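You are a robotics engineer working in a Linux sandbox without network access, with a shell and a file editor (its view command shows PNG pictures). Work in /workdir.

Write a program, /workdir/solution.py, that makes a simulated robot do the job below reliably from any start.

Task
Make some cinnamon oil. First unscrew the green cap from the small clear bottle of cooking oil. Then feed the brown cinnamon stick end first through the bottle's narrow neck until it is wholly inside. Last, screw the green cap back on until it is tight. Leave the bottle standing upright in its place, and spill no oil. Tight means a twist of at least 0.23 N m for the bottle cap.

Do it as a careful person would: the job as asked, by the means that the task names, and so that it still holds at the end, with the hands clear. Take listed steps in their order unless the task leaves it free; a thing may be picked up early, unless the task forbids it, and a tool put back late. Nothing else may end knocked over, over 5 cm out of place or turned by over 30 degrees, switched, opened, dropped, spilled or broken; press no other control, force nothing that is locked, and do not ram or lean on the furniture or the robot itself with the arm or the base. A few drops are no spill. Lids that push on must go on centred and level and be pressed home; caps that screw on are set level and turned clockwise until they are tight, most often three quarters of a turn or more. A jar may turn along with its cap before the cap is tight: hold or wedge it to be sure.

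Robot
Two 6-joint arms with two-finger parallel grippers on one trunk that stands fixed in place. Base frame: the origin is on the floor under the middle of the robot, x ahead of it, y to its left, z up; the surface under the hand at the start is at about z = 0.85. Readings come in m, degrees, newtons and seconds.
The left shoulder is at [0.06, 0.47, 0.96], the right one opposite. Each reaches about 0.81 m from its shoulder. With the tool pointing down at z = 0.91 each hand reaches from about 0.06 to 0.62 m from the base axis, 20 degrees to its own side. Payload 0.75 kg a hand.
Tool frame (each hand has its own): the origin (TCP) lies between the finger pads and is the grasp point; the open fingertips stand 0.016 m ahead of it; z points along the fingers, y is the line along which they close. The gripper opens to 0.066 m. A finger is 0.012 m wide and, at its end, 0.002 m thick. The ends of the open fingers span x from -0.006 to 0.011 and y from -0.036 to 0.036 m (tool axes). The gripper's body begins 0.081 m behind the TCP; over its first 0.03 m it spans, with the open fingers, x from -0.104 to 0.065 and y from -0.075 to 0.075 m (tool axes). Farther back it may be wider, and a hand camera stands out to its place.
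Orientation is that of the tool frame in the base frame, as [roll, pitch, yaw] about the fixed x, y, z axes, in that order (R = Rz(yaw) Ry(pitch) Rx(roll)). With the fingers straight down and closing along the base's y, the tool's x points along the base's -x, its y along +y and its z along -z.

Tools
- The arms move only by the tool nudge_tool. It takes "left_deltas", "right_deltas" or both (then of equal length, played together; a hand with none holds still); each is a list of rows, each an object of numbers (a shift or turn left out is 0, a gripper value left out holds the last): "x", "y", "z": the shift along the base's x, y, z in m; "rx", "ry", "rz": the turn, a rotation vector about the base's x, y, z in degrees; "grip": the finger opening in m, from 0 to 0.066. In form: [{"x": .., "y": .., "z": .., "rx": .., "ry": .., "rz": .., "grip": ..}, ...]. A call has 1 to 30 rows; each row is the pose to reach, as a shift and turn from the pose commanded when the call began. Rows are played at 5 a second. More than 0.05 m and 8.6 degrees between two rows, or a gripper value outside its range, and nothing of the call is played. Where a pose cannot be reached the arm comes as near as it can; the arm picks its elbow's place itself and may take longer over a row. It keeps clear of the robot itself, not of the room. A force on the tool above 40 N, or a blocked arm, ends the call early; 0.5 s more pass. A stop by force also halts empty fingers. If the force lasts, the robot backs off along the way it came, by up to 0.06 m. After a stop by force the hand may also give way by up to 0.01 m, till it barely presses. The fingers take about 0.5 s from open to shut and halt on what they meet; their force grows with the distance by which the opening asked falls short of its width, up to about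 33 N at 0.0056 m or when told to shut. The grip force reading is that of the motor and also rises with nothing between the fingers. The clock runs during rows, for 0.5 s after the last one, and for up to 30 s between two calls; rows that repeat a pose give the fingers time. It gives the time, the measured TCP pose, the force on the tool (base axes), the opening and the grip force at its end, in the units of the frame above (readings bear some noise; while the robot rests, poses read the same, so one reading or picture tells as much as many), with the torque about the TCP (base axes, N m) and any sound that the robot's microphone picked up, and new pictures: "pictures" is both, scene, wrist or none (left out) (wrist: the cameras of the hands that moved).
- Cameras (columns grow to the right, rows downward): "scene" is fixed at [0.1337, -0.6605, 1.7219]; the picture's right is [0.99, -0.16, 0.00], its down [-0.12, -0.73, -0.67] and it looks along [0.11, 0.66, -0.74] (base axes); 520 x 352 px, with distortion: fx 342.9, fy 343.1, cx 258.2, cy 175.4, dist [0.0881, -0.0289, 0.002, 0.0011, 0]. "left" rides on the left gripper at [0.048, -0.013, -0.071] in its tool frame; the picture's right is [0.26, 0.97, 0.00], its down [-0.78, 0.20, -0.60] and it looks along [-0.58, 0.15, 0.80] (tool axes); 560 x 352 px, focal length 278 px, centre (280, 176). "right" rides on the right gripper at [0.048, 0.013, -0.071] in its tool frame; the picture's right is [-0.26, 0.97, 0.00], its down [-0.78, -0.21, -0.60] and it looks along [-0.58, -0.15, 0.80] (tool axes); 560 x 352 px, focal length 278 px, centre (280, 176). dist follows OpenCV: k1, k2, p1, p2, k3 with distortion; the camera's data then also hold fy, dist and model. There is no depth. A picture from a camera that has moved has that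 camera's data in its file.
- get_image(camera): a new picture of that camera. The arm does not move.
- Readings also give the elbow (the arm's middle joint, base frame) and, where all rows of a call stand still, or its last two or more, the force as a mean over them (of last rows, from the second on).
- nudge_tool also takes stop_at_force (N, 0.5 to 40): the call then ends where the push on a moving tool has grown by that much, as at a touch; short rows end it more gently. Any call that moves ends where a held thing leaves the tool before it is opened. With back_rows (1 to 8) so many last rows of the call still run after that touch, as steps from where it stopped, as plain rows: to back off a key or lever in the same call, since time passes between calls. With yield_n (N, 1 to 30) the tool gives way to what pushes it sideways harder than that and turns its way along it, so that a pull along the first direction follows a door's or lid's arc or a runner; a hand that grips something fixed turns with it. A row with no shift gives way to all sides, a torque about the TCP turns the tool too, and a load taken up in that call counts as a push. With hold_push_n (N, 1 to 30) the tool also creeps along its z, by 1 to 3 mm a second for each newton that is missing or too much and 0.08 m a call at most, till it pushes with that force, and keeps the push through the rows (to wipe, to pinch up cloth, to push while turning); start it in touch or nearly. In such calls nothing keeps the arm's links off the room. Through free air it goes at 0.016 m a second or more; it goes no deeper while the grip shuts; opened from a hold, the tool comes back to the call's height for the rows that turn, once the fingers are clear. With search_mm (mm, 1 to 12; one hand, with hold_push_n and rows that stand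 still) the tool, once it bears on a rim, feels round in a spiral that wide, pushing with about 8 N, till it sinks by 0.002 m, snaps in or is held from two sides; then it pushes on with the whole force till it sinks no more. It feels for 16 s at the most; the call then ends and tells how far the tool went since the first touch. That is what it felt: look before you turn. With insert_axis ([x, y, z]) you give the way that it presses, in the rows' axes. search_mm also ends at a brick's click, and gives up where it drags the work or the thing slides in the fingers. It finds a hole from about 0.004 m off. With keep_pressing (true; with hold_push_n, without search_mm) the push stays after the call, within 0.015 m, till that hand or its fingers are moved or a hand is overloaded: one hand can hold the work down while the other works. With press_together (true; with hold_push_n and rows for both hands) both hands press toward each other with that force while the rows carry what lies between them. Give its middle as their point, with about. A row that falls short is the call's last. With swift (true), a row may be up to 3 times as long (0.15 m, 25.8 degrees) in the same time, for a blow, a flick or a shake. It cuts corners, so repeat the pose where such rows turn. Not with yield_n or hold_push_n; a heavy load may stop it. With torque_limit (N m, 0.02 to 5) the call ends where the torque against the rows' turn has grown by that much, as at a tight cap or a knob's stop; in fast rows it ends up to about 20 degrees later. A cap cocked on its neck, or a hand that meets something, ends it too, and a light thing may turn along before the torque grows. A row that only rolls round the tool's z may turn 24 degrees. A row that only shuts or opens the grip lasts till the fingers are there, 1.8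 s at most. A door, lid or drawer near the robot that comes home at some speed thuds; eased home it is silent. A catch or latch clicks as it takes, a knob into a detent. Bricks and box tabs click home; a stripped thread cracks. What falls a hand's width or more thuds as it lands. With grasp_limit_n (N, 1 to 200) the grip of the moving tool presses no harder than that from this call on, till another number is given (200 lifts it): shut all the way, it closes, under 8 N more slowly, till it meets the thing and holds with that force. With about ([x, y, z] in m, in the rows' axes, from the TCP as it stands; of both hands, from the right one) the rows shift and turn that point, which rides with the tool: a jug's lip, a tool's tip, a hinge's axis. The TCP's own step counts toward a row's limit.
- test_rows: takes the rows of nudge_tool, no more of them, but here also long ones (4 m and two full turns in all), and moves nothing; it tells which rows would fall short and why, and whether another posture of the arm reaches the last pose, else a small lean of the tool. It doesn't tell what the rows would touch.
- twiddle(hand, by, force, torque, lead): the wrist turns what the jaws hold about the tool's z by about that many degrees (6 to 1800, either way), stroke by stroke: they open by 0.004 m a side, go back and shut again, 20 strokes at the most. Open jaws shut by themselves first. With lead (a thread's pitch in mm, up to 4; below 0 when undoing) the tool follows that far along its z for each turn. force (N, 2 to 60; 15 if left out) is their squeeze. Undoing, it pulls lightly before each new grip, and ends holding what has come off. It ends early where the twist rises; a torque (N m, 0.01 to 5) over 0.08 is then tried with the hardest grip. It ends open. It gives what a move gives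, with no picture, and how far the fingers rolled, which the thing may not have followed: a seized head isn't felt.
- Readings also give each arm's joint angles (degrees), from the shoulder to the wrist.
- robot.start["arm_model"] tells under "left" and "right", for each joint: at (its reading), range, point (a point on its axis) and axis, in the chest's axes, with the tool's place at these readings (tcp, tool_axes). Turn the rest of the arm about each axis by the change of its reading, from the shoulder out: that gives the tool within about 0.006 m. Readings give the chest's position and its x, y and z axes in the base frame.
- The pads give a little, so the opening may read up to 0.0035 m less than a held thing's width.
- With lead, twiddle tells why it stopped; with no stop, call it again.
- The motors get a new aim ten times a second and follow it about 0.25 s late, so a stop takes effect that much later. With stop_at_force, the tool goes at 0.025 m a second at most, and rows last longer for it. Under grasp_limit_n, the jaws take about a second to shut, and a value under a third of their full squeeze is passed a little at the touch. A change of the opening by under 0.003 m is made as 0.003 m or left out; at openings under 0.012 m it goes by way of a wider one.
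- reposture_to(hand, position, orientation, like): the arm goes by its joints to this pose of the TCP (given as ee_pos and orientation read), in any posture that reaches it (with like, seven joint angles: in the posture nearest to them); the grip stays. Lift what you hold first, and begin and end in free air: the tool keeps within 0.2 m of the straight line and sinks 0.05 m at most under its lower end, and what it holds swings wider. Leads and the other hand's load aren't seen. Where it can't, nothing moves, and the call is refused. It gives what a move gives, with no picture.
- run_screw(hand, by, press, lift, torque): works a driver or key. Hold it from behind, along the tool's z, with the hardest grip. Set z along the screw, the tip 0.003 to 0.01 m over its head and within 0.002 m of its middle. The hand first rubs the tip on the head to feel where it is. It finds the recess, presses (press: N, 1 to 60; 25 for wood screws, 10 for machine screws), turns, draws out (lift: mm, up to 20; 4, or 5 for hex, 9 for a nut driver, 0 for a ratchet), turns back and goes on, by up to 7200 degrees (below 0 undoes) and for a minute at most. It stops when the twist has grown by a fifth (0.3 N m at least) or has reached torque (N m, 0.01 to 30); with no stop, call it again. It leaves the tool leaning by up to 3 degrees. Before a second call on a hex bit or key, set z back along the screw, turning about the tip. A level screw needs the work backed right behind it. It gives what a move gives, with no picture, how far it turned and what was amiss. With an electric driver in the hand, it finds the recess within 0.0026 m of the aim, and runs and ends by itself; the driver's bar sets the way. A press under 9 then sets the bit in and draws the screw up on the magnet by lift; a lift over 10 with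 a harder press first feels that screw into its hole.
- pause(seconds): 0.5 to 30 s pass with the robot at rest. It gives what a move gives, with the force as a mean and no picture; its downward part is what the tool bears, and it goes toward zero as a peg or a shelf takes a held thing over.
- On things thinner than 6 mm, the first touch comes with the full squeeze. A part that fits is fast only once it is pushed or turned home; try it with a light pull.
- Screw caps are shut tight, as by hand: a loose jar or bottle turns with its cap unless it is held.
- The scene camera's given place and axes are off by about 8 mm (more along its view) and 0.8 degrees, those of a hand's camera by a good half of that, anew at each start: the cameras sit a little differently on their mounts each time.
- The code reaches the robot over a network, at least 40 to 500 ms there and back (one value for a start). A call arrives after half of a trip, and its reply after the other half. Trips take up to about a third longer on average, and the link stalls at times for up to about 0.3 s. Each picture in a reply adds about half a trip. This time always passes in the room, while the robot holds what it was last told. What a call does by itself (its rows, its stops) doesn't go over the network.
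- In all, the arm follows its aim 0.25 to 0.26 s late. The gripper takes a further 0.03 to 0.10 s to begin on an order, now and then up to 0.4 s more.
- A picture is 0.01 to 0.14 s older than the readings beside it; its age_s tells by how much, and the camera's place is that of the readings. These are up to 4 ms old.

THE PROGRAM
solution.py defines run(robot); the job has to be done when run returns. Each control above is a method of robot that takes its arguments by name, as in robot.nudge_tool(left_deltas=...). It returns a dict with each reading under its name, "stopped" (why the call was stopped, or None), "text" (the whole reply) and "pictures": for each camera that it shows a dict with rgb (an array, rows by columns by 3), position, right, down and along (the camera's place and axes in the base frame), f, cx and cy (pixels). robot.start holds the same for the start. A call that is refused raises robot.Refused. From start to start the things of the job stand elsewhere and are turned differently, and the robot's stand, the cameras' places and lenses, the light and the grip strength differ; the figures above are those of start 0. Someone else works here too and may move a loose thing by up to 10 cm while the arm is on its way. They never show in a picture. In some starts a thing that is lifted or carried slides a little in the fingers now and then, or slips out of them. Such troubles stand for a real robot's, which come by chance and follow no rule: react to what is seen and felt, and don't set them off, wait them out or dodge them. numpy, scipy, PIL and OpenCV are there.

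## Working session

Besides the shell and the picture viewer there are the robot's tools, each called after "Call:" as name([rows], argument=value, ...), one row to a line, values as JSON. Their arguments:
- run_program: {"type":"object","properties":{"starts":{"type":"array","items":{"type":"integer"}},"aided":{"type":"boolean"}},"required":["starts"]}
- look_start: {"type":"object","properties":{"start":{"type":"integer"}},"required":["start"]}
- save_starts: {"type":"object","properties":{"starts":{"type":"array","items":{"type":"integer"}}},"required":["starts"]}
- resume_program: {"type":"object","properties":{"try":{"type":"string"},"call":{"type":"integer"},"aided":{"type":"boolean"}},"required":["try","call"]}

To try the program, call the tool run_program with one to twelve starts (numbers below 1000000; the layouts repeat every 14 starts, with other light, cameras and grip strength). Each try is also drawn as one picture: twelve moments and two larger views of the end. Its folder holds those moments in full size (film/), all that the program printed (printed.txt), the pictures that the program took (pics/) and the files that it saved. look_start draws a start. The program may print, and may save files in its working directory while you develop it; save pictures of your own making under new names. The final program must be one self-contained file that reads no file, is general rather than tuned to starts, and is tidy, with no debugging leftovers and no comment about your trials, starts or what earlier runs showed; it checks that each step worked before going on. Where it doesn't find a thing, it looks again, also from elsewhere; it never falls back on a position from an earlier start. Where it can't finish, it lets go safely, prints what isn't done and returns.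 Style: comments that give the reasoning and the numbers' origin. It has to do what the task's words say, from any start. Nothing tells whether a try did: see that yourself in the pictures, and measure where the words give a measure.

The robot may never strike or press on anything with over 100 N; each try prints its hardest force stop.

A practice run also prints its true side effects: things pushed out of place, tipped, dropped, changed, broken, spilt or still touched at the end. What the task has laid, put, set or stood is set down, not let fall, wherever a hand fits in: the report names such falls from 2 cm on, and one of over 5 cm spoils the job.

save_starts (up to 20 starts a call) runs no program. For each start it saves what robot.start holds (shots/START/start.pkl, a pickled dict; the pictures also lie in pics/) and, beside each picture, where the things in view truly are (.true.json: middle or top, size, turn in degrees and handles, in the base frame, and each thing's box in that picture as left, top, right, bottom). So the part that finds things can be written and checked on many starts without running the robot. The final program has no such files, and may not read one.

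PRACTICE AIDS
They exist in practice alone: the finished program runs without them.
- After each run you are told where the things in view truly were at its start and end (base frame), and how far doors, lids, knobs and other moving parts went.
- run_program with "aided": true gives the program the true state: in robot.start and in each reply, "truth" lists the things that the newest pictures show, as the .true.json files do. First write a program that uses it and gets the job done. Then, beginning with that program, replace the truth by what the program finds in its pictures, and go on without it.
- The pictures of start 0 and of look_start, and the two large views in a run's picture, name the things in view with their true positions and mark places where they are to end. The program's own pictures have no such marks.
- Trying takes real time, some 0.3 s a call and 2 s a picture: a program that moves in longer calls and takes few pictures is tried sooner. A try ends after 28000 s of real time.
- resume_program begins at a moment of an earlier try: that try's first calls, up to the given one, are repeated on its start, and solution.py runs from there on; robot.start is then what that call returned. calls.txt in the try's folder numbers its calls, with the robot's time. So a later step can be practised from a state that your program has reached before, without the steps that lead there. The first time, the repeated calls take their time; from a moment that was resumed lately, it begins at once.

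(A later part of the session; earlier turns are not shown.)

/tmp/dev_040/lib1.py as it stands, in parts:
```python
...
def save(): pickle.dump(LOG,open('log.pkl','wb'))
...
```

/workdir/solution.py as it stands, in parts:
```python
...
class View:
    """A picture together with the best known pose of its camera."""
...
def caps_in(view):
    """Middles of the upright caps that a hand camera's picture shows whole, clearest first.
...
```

Call:
run_program(starts=[2014,2015,31337,45678,77777,123456,250001,404040,555555,690123,808081,999999])

```text
start 2014: the program ran to its end; ended at 428 s after 234 calls; force stops 0; side effects: none; picture: runs/048_start2014/film.png
truly, at the start (base frame, m): cooking oil bottle middle [0.524, 0.078, 0.939], turned -79.0 degrees; cinnamon stick middle [0.35, -0.227, 0.856], turned 55.0 degrees; saucepan lid middle [0.5, 0.717, 0.965], turned 90.0 degrees; teaspoon middle [0.54, -0.54, 0.857], turned 90.0 degrees; dahlia middle [0.66, 0.388, 0.952], turned -1.0 degrees; saucepan middle [0.5, 0.8, 0.899], turned 90.0 degrees; bud vase middle [0.633, 0.4, 0.917], turned 0.0 degrees
truly, at the end (base frame, m): cooking oil bottle middle [0.524, 0.078, 0.939], turned -78.0 degrees; teaspoon middle [0.54, -0.54, 0.857], turned 90.0 degrees; bud vase middle [0.633, 0.4, 0.917], turned 0.0 degrees
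The cap turned 273 degrees and took a twist of 0.67 N m.
Done: the stick is in the oil, the cap is tight and the bottle stands in its place.

start 2015: the program ran to its end; ended at 266 s after 213 calls; force stops 0; side effects: none; picture: runs/048_start2015/film.png
truly, at the start (base frame, m): cooking oil bottle middle [0.444, 0.06, 0.939], turned 152.0 degrees; cinnamon stick middle [0.418, -0.16, 0.856], turned 31.0 degrees; saucepan lid middle [0.5, 0.717, 0.965], turned 90.0 degrees; teaspoon middle [0.54, -0.54, 0.857], turned 90.0 degrees; dahlia middle [0.66, 0.388, 0.952], turned -1.0 degrees; saucepan middle [0.5, 0.8, 0.899], turned 90.0 degrees; bud vase middle [0.633, 0.4, 0.917], turned 0.0 degrees
truly, at the end (base frame, m): cooking oil bottle middle [0.444, 0.06, 0.939], turned 152.0 degrees; cinnamon stick middle [0.418, -0.16, 0.856], turned 31.0 degrees; saucepan lid middle [0.5, 0.717, 0.965], turned 90.0 degrees; teaspoon middle [0.54, -0.54, 0.857], turned 90.0 degrees; dahlia middle [0.66, 0.388, 0.952], turned -1.0 degrees; saucepan middle [0.5, 0.8, 0.899], turned 90.0 degrees; bud vase middle [0.633, 0.4, 0.917], turned 0.0 degrees
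Setback in fetching the bottle: the oil bottle was not found.
Setback in fetching the bottle: the oil bottle was not found.
Setback in fetching the bottle: the oil bottle was not found.
Setback in fetching the bottle: the oil bottle was not found.
Setback in fetching the bottle: the oil bottle was not found.
Not done: the cap is not unscrewed; the stick is not in the bottle; the cap is not screwed back on tight.

start 31337: the program ran to its end; ended at 433 s after 259 calls; force stops 0; side effects: none; picture: runs/048_start31337/film.png
truly, at the start (base frame, m): cooking oil bottle middle [0.412, 0.045, 0.939], turned 116.0 degrees; cinnamon stick middle [0.524, -0.243, 0.856], turned 115.0 degrees; saucepan lid middle [0.55, 0.517, 0.965], turned 90.0 degrees; saucepan middle [0.55, 0.6, 0.899], turned 90.0 degrees
truly, at the end (base frame, m): cooking oil bottle middle [0.412, 0.045, 0.939], turned 120.0 degrees
The cap turned 273 degrees and took a twist of 0.69 N m.
Done: the stick is in the oil, the cap is tight and the bottle stands in its place.

start 45678: the program ran to its end; ended at 365 s after 207 calls; force stops 0; side effects: none; picture: runs/048_start45678/film.png
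truly, at the start (base frame, m): cooking oil bottle middle [0.324, 0.022, 0.939], turned 177.0 degrees; cinnamon stick middle [0.255, -0.14, 0.856], turned -81.0 degrees; saucepan lid middle [0.5, 0.717, 0.965], turned 90.0 degrees; teaspoon middle [0.54, -0.54, 0.857], turned 90.0 degrees; bottle cap middle [0.517, 0.18, 0.961], turned 0.0 degrees; dahlia middle [0.66, 0.388, 0.952], turned -1.0 degrees; saucepan middle [0.5, 0.8, 0.899], turned 90.0 degrees; bud vase middle [0.633, 0.4, 0.917], turned 0.0 degrees; chilli sauce bottle middle [0.517, 0.18, 0.908], turned 0.0 degrees
truly, at the end (base frame, m): cooking oil bottle middle [0.326, 0.021, 0.939], turned 176.0 degrees; teaspoon middle [0.54, -0.54, 0.857], turned 90.0 degrees; bottle cap middle [0.517, 0.18, 0.961], turned 0.0 degrees; chilli sauce bottle middle [0.517, 0.18, 0.908], turned 0.0 degrees
The cap turned 273 degrees and took a twist of 0.50 N m.
Done: the stick is in the oil, the cap is tight and the bottle stands in its place.

start 77777: the program ran to its end; ended at 428 s after 245 calls; force stops 0; side effects: none; picture: runs/048_start77777/film.png
truly, at the start (base frame, m): cooking oil bottle middle [0.37, -0.008, 0.939], turned -98.0 degrees; cinnamon stick middle [0.464, -0.282, 0.856], turned -11.0 degrees; saucepan lid middle [0.5, 0.667, 0.965], turned 90.0 degrees; teaspoon middle [0.54, -0.59, 0.857], turned 90.0 degrees; saucepan middle [0.5, 0.75, 0.899], turned 90.0 degrees; dahlia middle [0.66, 0.338, 0.952], turned -1.0 degrees; bud vase middle [0.633, 0.35, 0.917], turned 0.0 degrees
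truly, at the end (base frame, m): cooking oil bottle middle [0.374, -0.007, 0.939], turned -100.0 degrees; teaspoon middle [0.54, -0.59, 0.857], turned 90.0 degrees
The cap turned 273 degrees and took a twist of 0.69 N m.
Done: the stick is in the oil, the cap is tight and the bottle stands in its place.

start 123456: the program ran to its end; ended at 308 s after 158 calls; force stops 0; side effects: none; picture: runs/048_start123456/film.png
truly, at the start (base frame, m): cooking oil bottle middle [0.336, 0.114, 0.939], turned 50.0 degrees; cinnamon stick middle [0.466, -0.178, 0.856], turned 178.0 degrees; bottle cap middle [0.336, 0.114, 1.023], turned 50.0 degrees; bottle cap middle [0.56, 0.08, 0.961], turned 0.0 degrees; chilli sauce bottle middle [0.56, 0.08, 0.908], turned 0.0 degrees; teaspoon middle [0.59, -0.64, 0.857], turned 90.0 degrees
truly, at the end (base frame, m): cooking oil bottle middle [0.334, 0.11, 0.939], turned 50.0 degrees; bottle cap middle [0.334, 0.11, 1.023], turned 117.0 degrees; bottle cap middle [0.56, 0.08, 0.961], turned 0.0 degrees; chilli sauce bottle middle [0.56, 0.08, 0.908], turned 0.0 degrees; teaspoon middle [0.59, -0.64, 0.857], turned 90.0 degrees
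The cap turned 274 degrees and took a twist of 0.49 N m.
Done: the stick is in the oil, the cap is tight and the bottle stands in its place.

start 250001: the program ran to its end; ended at 496 s after 264 calls; force stops 0; side effects: none; picture: runs/048_start250001/film.png
truly, at the start (base frame, m): cooking oil bottle middle [0.397, 0.108, 0.939], turned 91.0 degrees; cinnamon stick middle [0.398, -0.294, 0.856], turned 40.0 degrees; saucepan lid middle [0.5, 0.617, 0.965], turned 90.0 degrees; saucepan middle [0.5, 0.7, 0.899], turned 90.0 degrees; bottle cap middle [0.397, 0.108, 1.023], turned 91.0 degrees; teaspoon middle [0.54, -0.64, 0.857], turned 90.0 degrees
truly, at the end (base frame, m): cooking oil bottle middle [0.398, 0.107, 0.939], turned 88.0 degrees; saucepan lid middle [0.5, 0.617, 0.965], turned 90.0 degrees; saucepan middle [0.5, 0.7, 0.899], turned 90.0 degrees; bottle cap middle [0.398, 0.107, 1.024], turned 149.0 degrees; teaspoon middle [0.54, -0.64, 0.857], turned 90.0 degrees
The cap turned 270 degrees and took a twist of 0.47 N m.
Done: the stick is in the oil, the cap is tight and the bottle stands in its place.

start 404040: the program ran to its end; ended at 427 s after 220 calls; force stops 0; side effects: none; picture: runs/048_start404040/film.png
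truly, at the start (base frame, m): cooking oil bottle middle [0.305, 0.061, 0.939], turned -155.0 degrees; cinnamon stick middle [0.459, -0.028, 0.856], turned 14.0 degrees; saucepan lid middle [0.5, 0.717, 0.965], turned 90.0 degrees; teaspoon middle [0.54, -0.54, 0.857], turned 90.0 degrees; dahlia middle [0.66, 0.388, 0.952], turned -1.0 degrees; bottle cap middle [0.305, 0.061, 1.023], turned -155.0 degrees; bud vase middle [0.633, 0.4, 0.917], turned 0.0 degrees; saucepan middle [0.5, 0.8, 0.899], turned 90.0 degrees; bottle cap middle [0.569, 0.18, 0.961], turned 0.0 degrees
truly, at the end (base frame, m): cooking oil bottle middle [0.301, 0.063, 0.939], turned -154.0 degrees; saucepan lid middle [0.5, 0.717, 0.965], turned 90.0 degrees; teaspoon middle [0.54, -0.54, 0.857], turned 90.0 degrees; dahlia middle [0.66, 0.388, 0.952], turned -1.0 degrees; bottle cap middle [0.301, 0.063, 1.023], turned -90.0 degrees; bud vase middle [0.633, 0.4, 0.917], turned 0.0 degrees; saucepan middle [0.5, 0.8, 0.899], turned 90.0 degrees; bottle cap middle [0.569, 0.18, 0.961], turned 0.0 degrees
The cap turned 273 degrees and took a twist of 0.60 N m.
Done: the stick is in the oil, the cap is tight and the bottle stands in its place.

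start 555555: the program ran to its end; ended at 473 s after 233 calls; force stops 0; side effects: none; picture: runs/048_start555555/film.png
truly, at the start (base frame, m): cooking oil bottle middle [0.37, -0.008, 0.939], turned -98.0 degrees; cinnamon stick middle [0.464, -0.282, 0.856], turned -11.0 degrees; bottle cap middle [0.37, -0.008, 1.023], turned -98.0 degrees; saucepan lid middle [0.5, 0.667, 0.965], turned 90.0 degrees; saucepan middle [0.5, 0.75, 0.899], turned 90.0 degrees; dahlia middle [0.66, 0.338, 0.952], turned -1.0 degrees; bud vase middle [0.633, 0.35, 0.917], turned 0.0 degrees
truly, at the end (base frame, m): cooking oil bottle middle [0.37, -0.005, 0.939], turned -96.0 degrees; bottle cap middle [0.37, -0.005, 1.023], turned -40.0 degrees; saucepan lid middle [0.5, 0.667, 0.965], turned 90.0 degrees; dahlia middle [0.66, 0.338, 0.952], turned -1.0 degrees; bud vase middle [0.633, 0.35, 0.917], turned 0.0 degrees
The cap turned 273 degrees and took a twist of 0.57 N m.
Done: the stick is in the oil, the cap is tight and the bottle stands in its place.

start 690123: the program ran to its end; ended at 441 s after 229 calls; force stops 0; side effects: none; picture: runs/048_start690123/film.png
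truly, at the start (base frame, m): cooking oil bottle middle [0.37, -0.008, 0.939], turned -98.0 degrees; cinnamon stick middle [0.464, -0.282, 0.856], turned -11.0 degrees; saucepan lid middle [0.5, 0.667, 0.965], turned 90.0 degrees; teaspoon middle [0.54, -0.59, 0.857], turned 90.0 degrees; saucepan middle [0.5, 0.75, 0.899], turned 90.0 degrees; dahlia middle [0.66, 0.338, 0.952], turned -1.0 degrees; bud vase middle [0.633, 0.35, 0.917], turned 0.0 degrees
truly, at the end (base frame, m): cooking oil bottle middle [0.371, -0.007, 0.939], turned -100.0 degrees; saucepan lid middle [0.5, 0.667, 0.965], turned 90.0 degrees; teaspoon middle [0.54, -0.59, 0.857], turned 90.0 degrees; saucepan middle [0.5, 0.75, 0.899], turned 90.0 degrees; dahlia middle [0.66, 0.338, 0.952], turned -1.0 degrees; bud vase middle [0.633, 0.35, 0.917], turned 0.0 degrees
The cap turned 273 degrees and took a twist of 0.66 N m.
Done: the stick is in the oil, the cap is tight and the bottle stands in its place.

start 808081: the program ran to its end; ended at 424 s after 236 calls; force stops 0; side effects: none; picture: runs/048_start808081/film.png
truly, at the start (base frame, m): cooking oil bottle middle [0.497, 0.099, 0.939], turned 145.0 degrees; cinnamon stick middle [0.477, -0.046, 0.856], turned 45.0 degrees; saucepan lid middle [0.5, 0.617, 0.965], turned 90.0 degrees; saucepan middle [0.5, 0.7, 0.899], turned 90.0 degrees; teaspoon middle [0.54, -0.64, 0.857], turned 90.0 degrees; bottle cap middle [0.497, 0.099, 1.023], turned 145.0 degrees; dahlia middle [0.66, 0.288, 0.952], turned -1.0 degrees
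truly, at the end (base frame, m): cooking oil bottle middle [0.496, 0.1, 0.939], turned 146.0 degrees; teaspoon middle [0.54, -0.64, 0.857], turned 90.0 degrees; bottle cap middle [0.496, 0.1, 1.023], turned -149.0 degrees
The cap turned 274 degrees and took a twist of 0.44 N m.
Done: the stick is in the oil, the cap is tight and the bottle stands in its place.

start 999999: the program ran to its end; ended at 476 s after 226 calls; force stops 0; side effects: none; picture: runs/048_start999999/film.png
truly, at the start (base frame, m): cooking oil bottle middle [0.37, -0.008, 0.939], turned -98.0 degrees; cinnamon stick middle [0.464, -0.282, 0.856], turned -11.0 degrees; bottle cap middle [0.37, -0.008, 1.023], turned -98.0 degrees; saucepan lid middle [0.5, 0.667, 0.965], turned 90.0 degrees; saucepan middle [0.5, 0.75, 0.899], turned 90.0 degrees; dahlia middle [0.66, 0.338, 0.952], turned -1.0 degrees; bud vase middle [0.633, 0.35, 0.917], turned 0.0 degrees
truly, at the end (base frame, m): cooking oil bottle middle [0.372, -0.007, 0.939], turned -99.0 degrees; bottle cap middle [0.372, -0.007, 1.023], turned -36.0 degrees; saucepan middle [0.5, 0.75, 0.899], turned 90.0 degrees; dahlia middle [0.66, 0.338, 0.952], turned -1.0 degrees; bud vase middle [0.633, 0.35, 0.917], turned 0.0 degrees
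The cap turned 273 degrees and took a twist of 0.72 N m.
Done: the stick is in the oil, the cap is tight and the bottle stands in its place.
```

```bash
cd /workdir; ls runs/048_start2015/pics | grep png | head -60 | tr '\n' ' '; head -50 runs/048_start2015/calls.txt | tr '\n' ';'; python3 - <<'E'
from PIL import Image, ImageDraw
import glob,os
ps=sorted(glob.glob('runs/048_start2015/pics/*.png'))[:20]
W,H=400,252
M=Image.new('RGB',(W*5,H*4))
for i,p in enumerate(ps):
    im=Image.open(p).convert('RGB').resize((W,H))
    ImageDraw.Draw(im).text((4,4),os.path.basename(p),fill=(255,255,0))
    M.paste(im,((i%5)*W,(i//5)*H))
M.save('/tmp/m2015.png')
E
```

```text
000_left.png 000_right.png 000_scene.png 001_left.png 002_left.png 003_right.png 004_right.png 006_scene.png 008_right.png 011_right.png 013_right.png 016_right.png 018_right.png 021_right.png 024_right.png 026_right.png 027_scene.png 029_right.png 031_right.png 033_scene.png 035_right.png 037_right.png 039_scene.png 041_right.png 043_right.png 045_scene.png 047_right.png 049_right.png 051_scene.png 053_right.png 055_right.png 057_scene.png 059_right.png 063_right.png 064_scene.png 067_right.png 070_right.png 072_right.png 073_scene.png 075_right.png 077_right.png 080_right.png 081_scene.png 083_right.png 085_right.png 087_scene.png 089_right.png 091_right.png 093_scene.png 095_right.png 097_right.png 098_scene.png 100_right.png 102_right.png 103_scene.png 105_right.png 109_right.png 110_scene.png 113_right.png 115_right.png 1 1.2 s nudge_tool;2 2.6 s nudge_tool;3 4.3 s nudge_tool;4 5.7 s nudge_tool;5 6.2 s get_image;6 8.3 s reposture_to;7 9.2 s nudge_tool;8 11.3 s reposture_to;9 12.3 s nudge_tool;10 15.3 s reposture_to;11 16.2 s nudge_tool;12 19.4 s reposture_to;13 20.6 s nudge_tool;14 24.1 s reposture_to;15 25.0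 s nudge_tool;16 27.3 s reposture_to;17 28.2 s nudge_tool;18 31.2 s reposture_to;19 32.1 s nudge_tool;20 34.0 s reposture_to;21 34.9 s nudge_tool;22 35.2 s get_image;23 37.1 s reposture_to;24 38.0 s nudge_tool;25 39.9 s reposture_to;26 40.8 s nudge_tool;27 41.1 s get_image;28 42.9 s reposture_to;29 43.8 s nudge_tool;30 45.5 s reposture_to;31 46.5 s nudge_tool;32 46.8 s get_image;33 48.5 s reposture_to;34 49.4 s nudge_tool;35 51.1 s reposture_to;36 52.0 s nudge_tool;37 52.3 s get_image;38 54.0 s reposture_to;39 54.9 s nudge_tool;40 56.6 s reposture_to;41 57.5 s nudge_tool;42 57.8 s get_image;43 59.5 s reposture_to;44 60.4 s nudge_tool;45 62.4 s reposture_to;46 63.3 s nudge_tool;47 63.5 s get_image;48 65.5 s reposture_to;49 66.4 s nudge_tool;50 69.4 s reposture_to;
```

View /tmp/m2015.png

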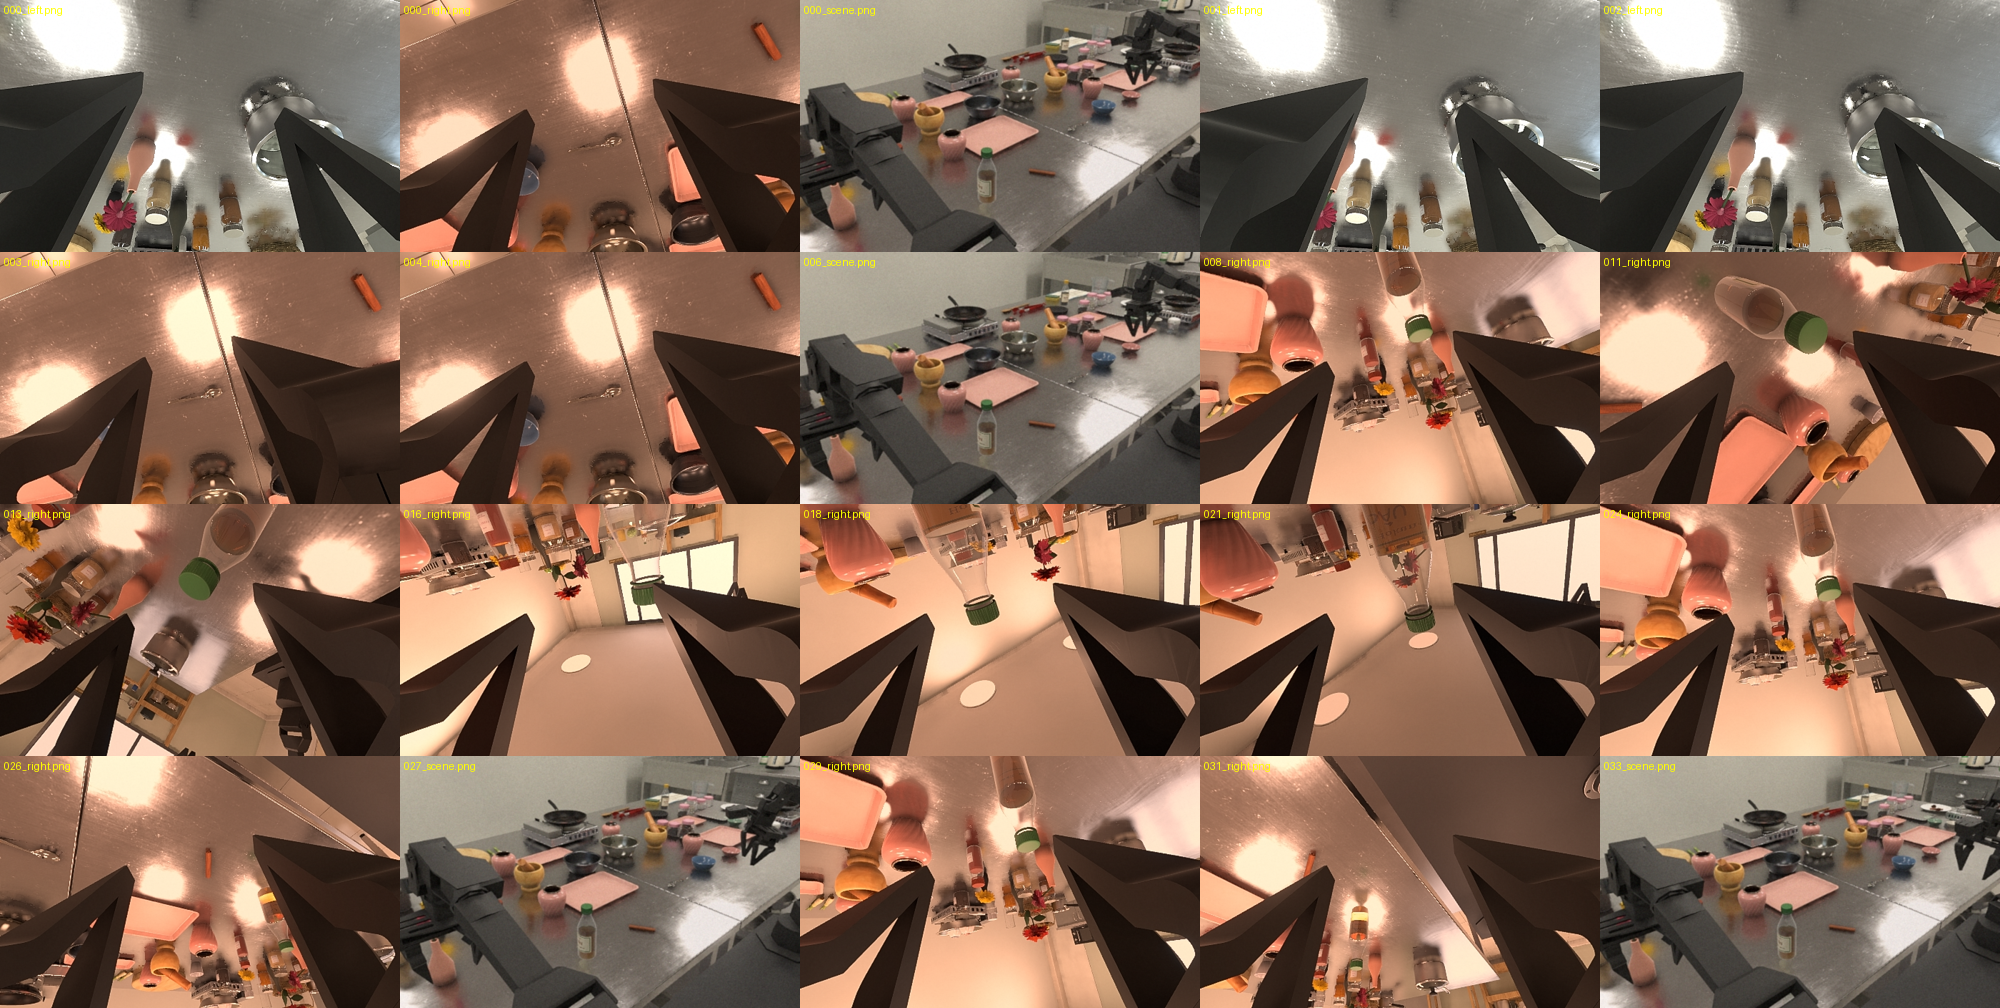

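```bash
cd /workdir; cat > /tmp/cast.py <<'E'
import glob,os,sys,json
import numpy as np
from PIL import Image
sys.path.insert(0,'/workdir')
import solution as S
def load(p):
    j=json.load(open(p[:-4]+'.json')); j['rgb']=np.array(Image.open(p).convert('RGB')); return j
def cast(rgb):
    x=rgb.reshape(-1,3).astype(float); x=x[(x.min(1)>15)&(x.max(1)<240)]
    return np.median(np.log(x[:,[0,2]]/x[:,1:2]),0), np.median(rgb[...,1])
for p in sorted(glob.glob('runs/048_start2015/pics/*_right.png'))[:16]:
    pic=load(p); rgb=pic['rgb']
    f=rgb[300:340,500:550].reshape(-1,3).mean(0); g=rgb[215:235,20:100].reshape(-1,3).mean(0)
    print(os.path.basename(p),cast(rgb)[0].round(2),cast(rgb)[1],f.round(),g.round(),[c.round(3) for c in S.caps_in(S.View(pic))])
seen={}
for d in glob.glob('runs/*_start*')+glob.glob('shots/*'):
    s=int(d.split('start')[-1].split('/')[-1])
    if s in seen or not os.path.exists(d+'/pics/000_left.png'): continue
    if d.startswith('runs') and not open(d+'/calls.txt').readline().startswith('1 '): continue
    seen[s]=[cast(np.array(Image.open(f'{d}/pics/000_{c}.png').convert('RGB'))) for c in ('left','right','scene')]
print(len(seen))
for k,c in enumerate(('left','right','scene')):
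    A=np.array([[s,*v[k][0],v[k][1]] for s,v in seen.items()])
    print(c,'mean',A[:,1:].mean(0).round(3),'sd',A[:,1:].std(0).round(3))
    for j,n in ((1,'R/G'),(2,'B/G'),(3,'lum')):
        o=np.argsort(A[:,j]); print('  ',n,[(int(A[i,0]),round(A[i,j],2)) for i in o[:5]],[(int(A[i,0]),round(A[i,j],2)) for i in o[-5:]])
E
python3 /tmp/cast.py 2>&1 | sed 's/np.float64//g'; ls shots | tr '\n' ' '
```

```text
000_right.png [ 0.36 -0.25] 89.0 [36. 23. 16.] [146. 116.  96.] []
003_right.png [ 0.36 -0.25] 95.0 [41. 28. 20.] [206. 184. 156.] []
004_right.png [ 0.36 -0.25] 92.0 [37. 24. 17.] [147. 121. 100.] []
008_right.png [ 0.34 -0.25] 113.0 [39. 27. 20.] [111.  73.  53.] [array([0.558, 0.233, 0.927]), array([0.454, 0.076, 1.019])]
011_right.png [ 0.36 -0.26] 83.0 [36. 23. 16.] [84. 50. 36.] [array([0.449, 0.068, 1.025]), array([0.488, 0.085, 0.995])]
013_right.png [ 0.34 -0.25] 85.0 [34. 22. 17.] [97. 69. 52.] [array([0.446, 0.077, 1.031]), array([0.445, 0.075, 1.033]), array([0.445, 0.075, 1.033])]
016_right.png [ 0.32 -0.25] 134.0 [42. 28. 21.] [125.  98.  77.] [array([0.431, 0.194, 1.061])]
018_right.png [ 0.33 -0.25] 131.0 [44. 30. 23.] [115.  81.  63.] []
021_right.png [ 0.33 -0.26] 105.0 [34. 22. 17.] [107.  76.  58.] []
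024_right.png [ 0.35 -0.25] 119.0 [43. 30. 22.] [116.  79.  61.] [array([0.552, 0.237, 0.927]), array([0.547, 0.228, 0.932])]
026_right.png [ 0.35 -0.25] 96.0 [39. 26. 18.] [64. 44. 33.] []
029_right.png [ 0.34 -0.25] 118.0 [42. 29. 21.] [114.  78.  60.] []
031_right.png [ 0.34 -0.24] 75.0 [43. 28. 20.] [131.  91.  70.] []
035_right.png [ 0.34 -0.25] 115.0 [41. 28. 21.] [112.  77.  59.] []
037_right.png [ 0.35 -0.25] 89.0 [38. 25. 17.] [116.  75.  57.] [array([0.456, 0.092, 1.044]), array([0.456, 0.092, 1.044])]
041_right.png [ 0.34 -0.25] 115.0 [41. 28. 21.] [111.  76.  58.] []
134
left mean [ 2.70000e-02 -4.60000e-02  1.01149e+02] sd [ 0.036  0.037 10.892]
   R/G [(0, (-0.07)), (17, (-0.06)), (1123, (-0.04)), (2007, (-0.04)), (2006, (-0.04))] [(16, (0.09)), (2004, (0.11)), (28, (0.12)), (78, (0.12)), (24, (0.14))]
   B/G [(28, (-0.13)), (123456, (-0.13)), (70, (-0.13)), (37, (-0.13)), (2004, (-0.12))] [(0, (0.03)), (89, (0.03)), (25, (0.03)), (76, (0.03)), (1123, (0.04))]
   lum [(315, (75.0)), (1123, (78.0)), (690123, (79.0)), (31, (82.0)), (41, (83.0))] [(2006, (124.0)), (25, (128.0)), (70, (130.0)), (921, (132.0)), (81, (138.0))]
right mean [ 4.3000e-02 -5.2000e-02  9.6642e+01] sd [0.049 0.042 9.36 ]
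   R/G [(71, (-0.11)), (77, (-0.09)), (89, (-0.07)), (2006, (-0.04)), (54, (-0.04))] [(70, (0.12)), (84, (0.12)), (103, (0.13)), (24, (0.13)), (2015, (0.36))]
   B/G [(2015, (-0.25)), (70, (-0.15)), (37, (-0.14)), (2005, (-0.12)), (84, (-0.12))] [(31, (0.03)), (2006, (0.03)), (71, (0.04)), (89, (0.05)), (54, (0.05))]
   lum [(35, (71.0)), (11, (80.0)), (90, (80.0)), (39, (82.0)), (2002, (82.0))] [(54, (115.0)), (76, (118.0)), (20, (123.0)), (517, (126.0)), (5, (131.0))]
scene mean [ 2.10000e-02 -5.10000e-02  1.24067e+02] sd [ 0.033  0.036 19.785]
   R/G [(25, (-0.06)), (13, (-0.05)), (2005, (-0.05)), (2007, (-0.05)), (2008, (-0.05))] [(315, (0.08)), (123456, (0.09)), (82, (0.1)), (34, (0.1)), (37, (0.11))]
   B/G [(123456, (-0.15)), (37, (-0.14)), (70, (-0.13)), (109, (-0.13)), (108, (-0.11))] [(719, (0.01)), (13, (0.01)), (54, (0.02)), (76, (0.04)), (25, (0.06))]
   lum [(14, (85.0)), (8, (89.0)), (45678, (91.0)), (2014, (91.0)), (107, (92.0))] [(42, (162.0)), (2008, (165.0)), (416, (176.0)), (77, (193.0)), (64, (194.0))]
0 1 10 11 12 13 14 15 16 17 18 19 2 20 21 22 23 24 25 26 27 28 29 3 30 31 32 33 34 35 36 37 38 39 4 5 6 7 8 9 
```

Call:
save_starts(starts=[3000,3001,3002,3003,3004,3005,3006,3007,3008,3009,3010,3011,3012,3013,3014,3015,3016,3017,3018,3019])

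```text
shots/3000: start.pkl, pics/000_scene.true.json, pics/000_right.true.json, pics/000_left.true.json
shots/3001: start.pkl, pics/000_scene.true.json, pics/000_right.true.json, pics/000_left.true.json
shots/3002: start.pkl, pics/000_scene.true.json, pics/000_right.true.json, pics/000_left.true.json
shots/3003: start.pkl, pics/000_scene.true.json, pics/000_right.true.json, pics/000_left.true.json
shots/3004: start.pkl, pics/000_scene.true.json, pics/000_right.true.json, pics/000_left.true.json
shots/3005: start.pkl, pics/000_scene.true.json, pics/000_right.true.json, pics/000_left.true.json
shots/3006: start.pkl, pics/000_scene.true.json, pics/000_right.true.json, pics/000_left.true.json
shots/3007: start.pkl, pics/000_scene.true.json, pics/000_right.true.json, pics/000_left.true.json
shots/3008: start.pkl, pics/000_scene.true.json, pics/000_right.true.json, pics/000_left.true.json
shots/3009: start.pkl, pics/000_scene.true.json, pics/000_right.true.json, pics/000_left.true.json
shots/3010: start.pkl, pics/000_scene.true.json, pics/000_right.true.json, pics/000_left.true.json
shots/3011: start.pkl, pics/000_scene.true.json, pics/000_right.true.json, pics/000_left.true.json
shots/3012: start.pkl, pics/000_scene.true.json, pics/000_right.true.json, pics/000_left.true.json
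shots/3013: start.pkl, pics/000_scene.true.json, pics/000_right.true.json, pics/000_left.true.json
shots/3014: start.pkl, pics/000_scene.true.json, pics/000_right.true.json, pics/000_left.true.json
shots/3015: start.pkl, pics/000_scene.true.json, pics/000_right.true.json, pics/000_left.true.json
shots/3016: start.pkl, pics/000_scene.true.json, pics/000_right.true.json, pics/000_left.true.json
shots/3017: start.pkl, pics/000_scene.true.json, pics/000_right.true.json, pics/000_left.true.json
shots/3018: start.pkl, pics/000_scene.true.json, pics/000_right.true.json, pics/000_left.true.json
shots/3019: start.pkl, pics/000_scene.true.json, pics/000_right.true.json, pics/000_left.true.json
```

Call:
save_starts(starts=[3020,3021,3022,3023,3024,3025,3026,3027,3028,3029,3030,3031,3032,3033,3034,3035,3036,3037,3038,3039])

```text
shots/3020: start.pkl, pics/000_scene.true.json, pics/000_right.true.json, pics/000_left.true.json
shots/3021: start.pkl, pics/000_scene.true.json, pics/000_right.true.json, pics/000_left.true.json
shots/3022: start.pkl, pics/000_scene.true.json, pics/000_right.true.json, pics/000_left.true.json
shots/3023: start.pkl, pics/000_scene.true.json, pics/000_right.true.json, pics/000_left.true.json
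shots/3024: start.pkl, pics/000_scene.true.json, pics/000_right.true.json, pics/000_left.true.json
shots/3025: start.pkl, pics/000_scene.true.json, pics/000_right.true.json, pics/000_left.true.json
shots/3026: start.pkl, pics/000_scene.true.json, pics/000_right.true.json, pics/000_left.true.json
shots/3027: start.pkl, pics/000_scene.true.json, pics/000_right.true.json, pics/000_left.true.json
shots/3028: start.pkl, pics/000_scene.true.json, pics/000_right.true.json, pics/000_left.true.json
shots/3029: start.pkl, pics/000_scene.true.json, pics/000_right.true.json, pics/000_left.true.json
shots/3030: start.pkl, pics/000_scene.true.json, pics/000_right.true.json, pics/000_left.true.json
shots/3031: start.pkl, pics/000_scene.true.json, pics/000_right.true.json, pics/000_left.true.json
shots/3032: start.pkl, pics/000_scene.true.json, pics/000_right.true.json, pics/000_left.true.json
shots/3033: start.pkl, pics/000_scene.true.json, pics/000_right.true.json, pics/000_left.true.json
shots/3034: start.pkl, pics/000_scene.true.json, pics/000_right.true.json, pics/000_left.true.json
shots/3035: start.pkl, pics/000_scene.true.json, pics/000_right.true.json, pics/000_left.true.json
shots/3036: start.pkl, pics/000_scene.true.json, pics/000_right.true.json, pics/000_left.true.json
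shots/3037: start.pkl, pics/000_scene.true.json, pics/000_right.true.json, pics/000_left.true.json
shots/3038: start.pkl, pics/000_scene.true.json, pics/000_right.true.json, pics/000_left.true.json
shots/3039: start.pkl, pics/000_scene.true.json, pics/000_right.true.json, pics/000_left.true.json
```

Call:
save_starts(starts=[200,201,202,203,204,205,206,207,208,209,210,211,212,213,215,216,217,218,219,220])

```text
shots/200: start.pkl, pics/000_scene.true.json, pics/000_right.true.json, pics/000_left.true.json
shots/201: start.pkl, pics/000_scene.true.json, pics/000_right.true.json, pics/000_left.true.json
shots/202: start.pkl, pics/000_scene.true.json, pics/000_right.true.json, pics/000_left.true.json
shots/203: start.pkl, pics/000_scene.true.json, pics/000_right.true.json, pics/000_left.true.json
shots/204: start.pkl, pics/000_scene.true.json, pics/000_right.true.json, pics/000_left.true.json
shots/205: start.pkl, pics/000_scene.true.json, pics/000_right.true.json, pics/000_left.true.json
shots/206: start.pkl, pics/000_scene.true.json, pics/000_right.true.json, pics/000_left.true.json
shots/207: start.pkl, pics/000_scene.true.json, pics/000_right.true.json, pics/000_left.true.json
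shots/208: start.pkl, pics/000_scene.true.json, pics/000_right.true.json, pics/000_left.true.json
shots/209: start.pkl, pics/000_scene.true.json, pics/000_right.true.json, pics/000_left.true.json
shots/210: start.pkl, pics/000_scene.true.json, pics/000_right.true.json, pics/000_left.true.json
shots/211: start.pkl, pics/000_scene.true.json, pics/000_right.true.json, pics/000_left.true.json
shots/212: start.pkl, pics/000_scene.true.json, pics/000_right.true.json, pics/000_left.true.json
shots/213: start.pkl, pics/000_scene.true.json, pics/000_right.true.json, pics/000_left.true.json
shots/215: start.pkl, pics/000_scene.true.json, pics/000_right.true.json, pics/000_left.true.json
shots/216: start.pkl, pics/000_scene.true.json, pics/000_right.true.json, pics/000_left.true.json
shots/217: start.pkl, pics/000_scene.true.json, pics/000_right.true.json, pics/000_left.true.json
shots/218: start.pkl, pics/000_scene.true.json, pics/000_right.true.json, pics/000_left.true.json
shots/219: start.pkl, pics/000_scene.true.json, pics/000_right.true.json, pics/000_left.true.json
shots/220: start.pkl, pics/000_scene.true.json, pics/000_right.true.json, pics/000_left.true.json
```

Call:
save_starts(starts=[221,222,223,224,225,226,227,228,229,230,231,232,233,234,235,236,237,238,239,240])

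```text
shots/221: start.pkl, pics/000_scene.true.json, pics/000_right.true.json, pics/000_left.true.json
shots/222: start.pkl, pics/000_scene.true.json, pics/000_right.true.json, pics/000_left.true.json
shots/223: start.pkl, pics/000_scene.true.json, pics/000_right.true.json, pics/000_left.true.json
shots/224: start.pkl, pics/000_scene.true.json, pics/000_right.true.json, pics/000_left.true.json
shots/225: start.pkl, pics/000_scene.true.json, pics/000_right.true.json, pics/000_left.true.json
shots/226: start.pkl, pics/000_scene.true.json, pics/000_right.true.json, pics/000_left.true.json
shots/227: start.pkl, pics/000_scene.true.json, pics/000_right.true.json, pics/000_left.true.json
shots/228: start.pkl, pics/000_scene.true.json, pics/000_right.true.json, pics/000_left.true.json
shots/229: start.pkl, pics/000_scene.true.json, pics/000_right.true.json, pics/000_left.true.json
shots/230: start.pkl, pics/000_scene.true.json, pics/000_right.true.json, pics/000_left.true.json
shots/231: start.pkl, pics/000_scene.true.json, pics/000_right.true.json, pics/000_left.true.json
shots/232: start.pkl, pics/000_scene.true.json, pics/000_right.true.json, pics/000_left.true.json
shots/233: start.pkl, pics/000_scene.true.json, pics/000_right.true.json, pics/000_left.true.json
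shots/234: start.pkl, pics/000_scene.true.json, pics/000_right.true.json, pics/000_left.true.json
shots/235: start.pkl, pics/000_scene.true.json, pics/000_right.true.json, pics/000_left.true.json
shots/236: start.pkl, pics/000_scene.true.json, pics/000_right.true.json, pics/000_left.true.json
shots/237: start.pkl, pics/000_scene.true.json, pics/000_right.true.json, pics/000_left.true.json
shots/238: start.pkl, pics/000_scene.true.json, pics/000_right.true.json, pics/000_left.true.json
shots/239: start.pkl, pics/000_scene.true.json, pics/000_right.true.json, pics/000_left.true.json
shots/240: start.pkl, pics/000_scene.true.json, pics/000_right.true.json, pics/000_left.true.json
```

Call:
save_starts(starts=[241,242,243,244,245,246,247,248,249,250,251,252,253,254,255,256,257,258,259,260])

```text
shots/241: start.pkl, pics/000_scene.true.json, pics/000_right.true.json, pics/000_left.true.json
shots/242: start.pkl, pics/000_scene.true.json, pics/000_right.true.json, pics/000_left.true.json
shots/243: start.pkl, pics/000_scene.true.json, pics/000_right.true.json, pics/000_left.true.json
shots/244: start.pkl, pics/000_scene.true.json, pics/000_right.true.json, pics/000_left.true.json
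shots/245: start.pkl, pics/000_scene.true.json, pics/000_right.true.json, pics/000_left.true.json
shots/246: start.pkl, pics/000_scene.true.json, pics/000_right.true.json, pics/000_left.true.json
shots/247: start.pkl, pics/000_scene.true.json, pics/000_right.true.json, pics/000_left.true.json
shots/248: start.pkl, pics/000_scene.true.json, pics/000_right.true.json, pics/000_left.true.json
shots/249: start.pkl, pics/000_scene.true.json, pics/000_right.true.json, pics/000_left.true.json
shots/250: start.pkl, pics/000_scene.true.json, pics/000_right.true.json, pics/000_left.true.json
shots/251: start.pkl, pics/000_scene.true.json, pics/000_right.true.json, pics/000_left.true.json
shots/252: start.pkl, pics/000_scene.true.json, pics/000_right.true.json, pics/000_left.true.json
shots/253: start.pkl, pics/000_scene.true.json, pics/000_right.true.json, pics/000_left.true.json
shots/254: start.pkl, pics/000_scene.true.json, pics/000_right.true.json, pics/000_left.true.json
shots/255: start.pkl, pics/000_scene.true.json, pics/000_right.true.json, pics/000_left.true.json
shots/256: start.pkl, pics/000_scene.true.json, pics/000_right.true.json, pics/000_left.true.json
shots/257: start.pkl, pics/000_scene.true.json, pics/000_right.true.json, pics/000_left.true.json
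shots/258: start.pkl, pics/000_scene.true.json, pics/000_right.true.json, pics/000_left.true.json
shots/259: start.pkl, pics/000_scene.true.json, pics/000_right.true.json, pics/000_left.true.json
shots/260: start.pkl, pics/000_scene.true.json, pics/000_right.true.json, pics/000_left.true.json
```

Call:
save_starts(starts=[261,262,263,264,265,266,267,268,269,270,271,272,273,274,275,276,277,278,279,280])

```text
shots/261: start.pkl, pics/000_scene.true.json, pics/000_right.true.json, pics/000_left.true.json
shots/262: start.pkl, pics/000_scene.true.json, pics/000_right.true.json, pics/000_left.true.json
shots/263: start.pkl, pics/000_scene.true.json, pics/000_right.true.json, pics/000_left.true.json
shots/264: start.pkl, pics/000_scene.true.json, pics/000_right.true.json, pics/000_left.true.json
shots/265: start.pkl, pics/000_scene.true.json, pics/000_right.true.json, pics/000_left.true.json
shots/266: start.pkl, pics/000_scene.true.json, pics/000_right.true.json, pics/000_left.true.json
shots/267: start.pkl, pics/000_scene.true.json, pics/000_right.true.json, pics/000_left.true.json
shots/268: start.pkl, pics/000_scene.true.json, pics/000_right.true.json, pics/000_left.true.json
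shots/269: start.pkl, pics/000_scene.true.json, pics/000_right.true.json, pics/000_left.true.json
shots/270: start.pkl, pics/000_scene.true.json, pics/000_right.true.json, pics/000_left.true.json
shots/271: start.pkl, pics/000_scene.true.json, pics/000_right.true.json, pics/000_left.true.json
shots/272: start.pkl, pics/000_scene.true.json, pics/000_right.true.json, pics/000_left.true.json
shots/273: start.pkl, pics/000_scene.true.json, pics/000_right.true.json, pics/000_left.true.json
shots/274: start.pkl, pics/000_scene.true.json, pics/000_right.true.json, pics/000_left.true.json
shots/275: start.pkl, pics/000_scene.true.json, pics/000_right.true.json, pics/000_left.true.json
shots/276: start.pkl, pics/000_scene.true.json, pics/000_right.true.json, pics/000_left.true.json
shots/277: start.pkl, pics/000_scene.true.json, pics/000_right.true.json, pics/000_left.true.json
shots/278: start.pkl, pics/000_scene.true.json, pics/000_right.true.json, pics/000_left.true.json
shots/279: start.pkl, pics/000_scene.true.json, pics/000_right.true.json, pics/000_left.true.json
shots/280: start.pkl, pics/000_scene.true.json, pics/000_right.true.json, pics/000_left.true.json
```

Call:
save_starts(starts=[281,282,283,284,285,286,287,288,289,290,291,292,293,294,295,296,297,298,299,300])

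```text
shots/281: start.pkl, pics/000_scene.true.json, pics/000_right.true.json, pics/000_left.true.json
shots/282: start.pkl, pics/000_scene.true.json, pics/000_right.true.json, pics/000_left.true.json
shots/283: start.pkl, pics/000_scene.true.json, pics/000_right.true.json, pics/000_left.true.json
shots/284: start.pkl, pics/000_scene.true.json, pics/000_right.true.json, pics/000_left.true.json
shots/285: start.pkl, pics/000_scene.true.json, pics/000_right.true.json, pics/000_left.true.json
shots/286: start.pkl, pics/000_scene.true.json, pics/000_right.true.json, pics/000_left.true.json
shots/287: start.pkl, pics/000_scene.true.json, pics/000_right.true.json, pics/000_left.true.json
shots/288: start.pkl, pics/000_scene.true.json, pics/000_right.true.json, pics/000_left.true.json
shots/289: start.pkl, pics/000_scene.true.json, pics/000_right.true.json, pics/000_left.true.json
shots/290: start.pkl, pics/000_scene.true.json, pics/000_right.true.json, pics/000_left.true.json
shots/291: start.pkl, pics/000_scene.true.json, pics/000_right.true.json, pics/000_left.true.json
shots/292: start.pkl, pics/000_scene.true.json, pics/000_right.true.json, pics/000_left.true.json
shots/293: start.pkl, pics/000_scene.true.json, pics/000_right.true.json, pics/000_left.true.json
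shots/294: start.pkl, pics/000_scene.true.json, pics/000_right.true.json, pics/000_left.true.json
shots/295: start.pkl, pics/000_scene.true.json, pics/000_right.true.json, pics/000_left.true.json
shots/296: start.pkl, pics/000_scene.true.json, pics/000_right.true.json, pics/000_left.true.json
shots/297: start.pkl, pics/000_scene.true.json, pics/000_right.true.json, pics/000_left.true.json
shots/298: start.pkl, pics/000_scene.true.json, pics/000_right.true.json, pics/000_left.true.json
shots/299: start.pkl, pics/000_scene.true.json, pics/000_right.true.json, pics/000_left.true.json
shots/300: start.pkl, pics/000_scene.true.json, pics/000_right.true.json, pics/000_left.true.json
```

Call:
save_starts(starts=[321,322,323,324,325,326,327,328,329,330,331,332,333,334,335,336,337,338,339,340])

```text
shots/321: start.pkl, pics/000_scene.true.json, pics/000_right.true.json, pics/000_left.true.json
shots/322: start.pkl, pics/000_scene.true.json, pics/000_right.true.json, pics/000_left.true.json
shots/323: start.pkl, pics/000_scene.true.json, pics/000_right.true.json, pics/000_left.true.json
shots/324: start.pkl, pics/000_scene.true.json, pics/000_right.true.json, pics/000_left.true.json
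shots/325: start.pkl, pics/000_scene.true.json, pics/000_right.true.json, pics/000_left.true.json
shots/326: start.pkl, pics/000_scene.true.json, pics/000_right.true.json, pics/000_left.true.json
shots/327: start.pkl, pics/000_scene.true.json, pics/000_right.true.json, pics/000_left.true.json
shots/328: start.pkl, pics/000_scene.true.json, pics/000_right.true.json, pics/000_left.true.json
shots/329: start.pkl, pics/000_scene.true.json, pics/000_right.true.json, pics/000_left.true.json
shots/330: start.pkl, pics/000_scene.true.json, pics/000_right.true.json, pics/000_left.true.json
shots/331: start.pkl, pics/000_scene.true.json, pics/000_right.true.json, pics/000_left.true.json
shots/332: start.pkl, pics/000_scene.true.json, pics/000_right.true.json, pics/000_left.true.json
shots/333: start.pkl, pics/000_scene.true.json, pics/000_right.true.json, pics/000_left.true.json
shots/334: start.pkl, pics/000_scene.true.json, pics/000_right.true.json, pics/000_left.true.json
shots/335: start.pkl, pics/000_scene.true.json, pics/000_right.true.json, pics/000_left.true.json
shots/336: start.pkl, pics/000_scene.true.json, pics/000_right.true.json, pics/000_left.true.json
shots/337: start.pkl, pics/000_scene.true.json, pics/000_right.true.json, pics/000_left.true.json
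shots/338: start.pkl, pics/000_scene.true.json, pics/000_right.true.json, pics/000_left.true.json
shots/339: start.pkl, pics/000_scene.true.json, pics/000_right.true.json, pics/000_left.true.json
shots/340: start.pkl, pics/000_scene.true.json, pics/000_right.true.json, pics/000_left.true.json
```

Call:
save_starts(starts=[341,342,343,344,345,346,347,348,349,350,351,352,353,354,355,356,357,358,359,360])

```text
shots/341: start.pkl, pics/000_scene.true.json, pics/000_right.true.json, pics/000_left.true.json
shots/342: start.pkl, pics/000_scene.true.json, pics/000_right.true.json, pics/000_left.true.json
shots/343: start.pkl, pics/000_scene.true.json, pics/000_right.true.json, pics/000_left.true.json
shots/344: start.pkl, pics/000_scene.true.json, pics/000_right.true.json, pics/000_left.true.json
shots/345: start.pkl, pics/000_scene.true.json, pics/000_right.true.json, pics/000_left.true.json
shots/346: start.pkl, pics/000_scene.true.json, pics/000_right.true.json, pics/000_left.true.json
shots/347: start.pkl, pics/000_scene.true.json, pics/000_right.true.json, pics/000_left.true.json
shots/348: start.pkl, pics/000_scene.true.json, pics/000_right.true.json, pics/000_left.true.json
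shots/349: start.pkl, pics/000_scene.true.json, pics/000_right.true.json, pics/000_left.true.json
shots/350: start.pkl, pics/000_scene.true.json, pics/000_right.true.json, pics/000_left.true.json
shots/351: start.pkl, pics/000_scene.true.json, pics/000_right.true.json, pics/000_left.true.json
shots/352: start.pkl, pics/000_scene.true.json, pics/000_right.true.json, pics/000_left.true.json
shots/353: start.pkl, pics/000_scene.true.json, pics/000_right.true.json, pics/000_left.true.json
shots/354: start.pkl, pics/000_scene.true.json, pics/000_right.true.json, pics/000_left.true.json
shots/355: start.pkl, pics/000_scene.true.json, pics/000_right.true.json, pics/000_left.true.json
shots/356: start.pkl, pics/000_scene.true.json, pics/000_right.true.json, pics/000_left.true.json
shots/357: start.pkl, pics/000_scene.true.json, pics/000_right.true.json, pics/000_left.true.json
shots/358: start.pkl, pics/000_scene.true.json, pics/000_right.true.json, pics/000_left.true.json
shots/359: start.pkl, pics/000_scene.true.json, pics/000_right.true.json, pics/000_left.true.json
shots/360: start.pkl, pics/000_scene.true.json, pics/000_right.true.json, pics/000_left.true.json
```

Call:
save_starts(starts=[361,362,363,364,365,366,367,368,369,370,371,372,373,374,375,376,377,378,379,380])

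```text
shots/361: start.pkl, pics/000_scene.true.json, pics/000_right.true.json, pics/000_left.true.json
shots/362: start.pkl, pics/000_scene.true.json, pics/000_right.true.json, pics/000_left.true.json
shots/363: start.pkl, pics/000_scene.true.json, pics/000_right.true.json, pics/000_left.true.json
shots/364: start.pkl, pics/000_scene.true.json, pics/000_right.true.json, pics/000_left.true.json
shots/365: start.pkl, pics/000_scene.true.json, pics/000_right.true.json, pics/000_left.true.json
shots/366: start.pkl, pics/000_scene.true.json, pics/000_right.true.json, pics/000_left.true.json
shots/367: start.pkl, pics/000_scene.true.json, pics/000_right.true.json, pics/000_left.true.json
shots/368: start.pkl, pics/000_scene.true.json, pics/000_right.true.json, pics/000_left.true.json
shots/369: start.pkl, pics/000_scene.true.json, pics/000_right.true.json, pics/000_left.true.json
shots/370: start.pkl, pics/000_scene.true.json, pics/000_right.true.json, pics/000_left.true.json
shots/371: start.pkl, pics/000_scene.true.json, pics/000_right.true.json, pics/000_left.true.json
shots/372: start.pkl, pics/000_scene.true.json, pics/000_right.true.json, pics/000_left.true.json
shots/373: start.pkl, pics/000_scene.true.json, pics/000_right.true.json, pics/000_left.true.json
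shots/374: start.pkl, pics/000_scene.true.json, pics/000_right.true.json, pics/000_left.true.json
shots/375: start.pkl, pics/000_scene.true.json, pics/000_right.true.json, pics/000_left.true.json
shots/376: start.pkl, pics/000_scene.true.json, pics/000_right.true.json, pics/000_left.true.json
shots/377: start.pkl, pics/000_scene.true.json, pics/000_right.true.json, pics/000_left.true.json
shots/378: start.pkl, pics/000_scene.true.json, pics/000_right.true.json, pics/000_left.true.json
shots/379: start.pkl, pics/000_scene.true.json, pics/000_right.true.json, pics/000_left.true.json
shots/380: start.pkl, pics/000_scene.true.json, pics/000_right.true.json, pics/000_left.true.json
```

Call:
save_starts(starts=[381,382,383,384,385,386,387,388,389,390,391,392,393,394,395,396,397,398,399,400])

```text
shots/381: start.pkl, pics/000_scene.true.json, pics/000_right.true.json, pics/000_left.true.json
shots/382: start.pkl, pics/000_scene.true.json, pics/000_right.true.json, pics/000_left.true.json
shots/383: start.pkl, pics/000_scene.true.json, pics/000_right.true.json, pics/000_left.true.json
shots/384: start.pkl, pics/000_scene.true.json, pics/000_right.true.json, pics/000_left.true.json
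shots/385: start.pkl, pics/000_scene.true.json, pics/000_right.true.json, pics/000_left.true.json
shots/386: start.pkl, pics/000_scene.true.json, pics/000_right.true.json, pics/000_left.true.json
shots/387: start.pkl, pics/000_scene.true.json, pics/000_right.true.json, pics/000_left.true.json
shots/388: start.pkl, pics/000_scene.true.json, pics/000_right.true.json, pics/000_left.true.json
shots/389: start.pkl, pics/000_scene.true.json, pics/000_right.true.json, pics/000_left.true.json
shots/390: start.pkl, pics/000_scene.true.json, pics/000_right.true.json, pics/000_left.true.json
shots/391: start.pkl, pics/000_scene.true.json, pics/000_right.true.json, pics/000_left.true.json
shots/392: start.pkl, pics/000_scene.true.json, pics/000_right.true.json, pics/000_left.true.json
shots/393: start.pkl, pics/000_scene.true.json, pics/000_right.true.json, pics/000_left.true.json
shots/394: start.pkl, pics/000_scene.true.json, pics/000_right.true.json, pics/000_left.true.json
shots/395: start.pkl, pics/000_scene.true.json, pics/000_right.true.json, pics/000_left.true.json
shots/396: start.pkl, pics/000_scene.true.json, pics/000_right.true.json, pics/000_left.true.json
shots/397: start.pkl, pics/000_scene.true.json, pics/000_right.true.json, pics/000_left.true.json
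shots/398: start.pkl, pics/000_scene.true.json, pics/000_right.true.json, pics/000_left.true.json
shots/399: start.pkl, pics/000_scene.true.json, pics/000_right.true.json, pics/000_left.true.json
shots/400: start.pkl, pics/000_scene.true.json, pics/000_right.true.json, pics/000_left.true.json
```

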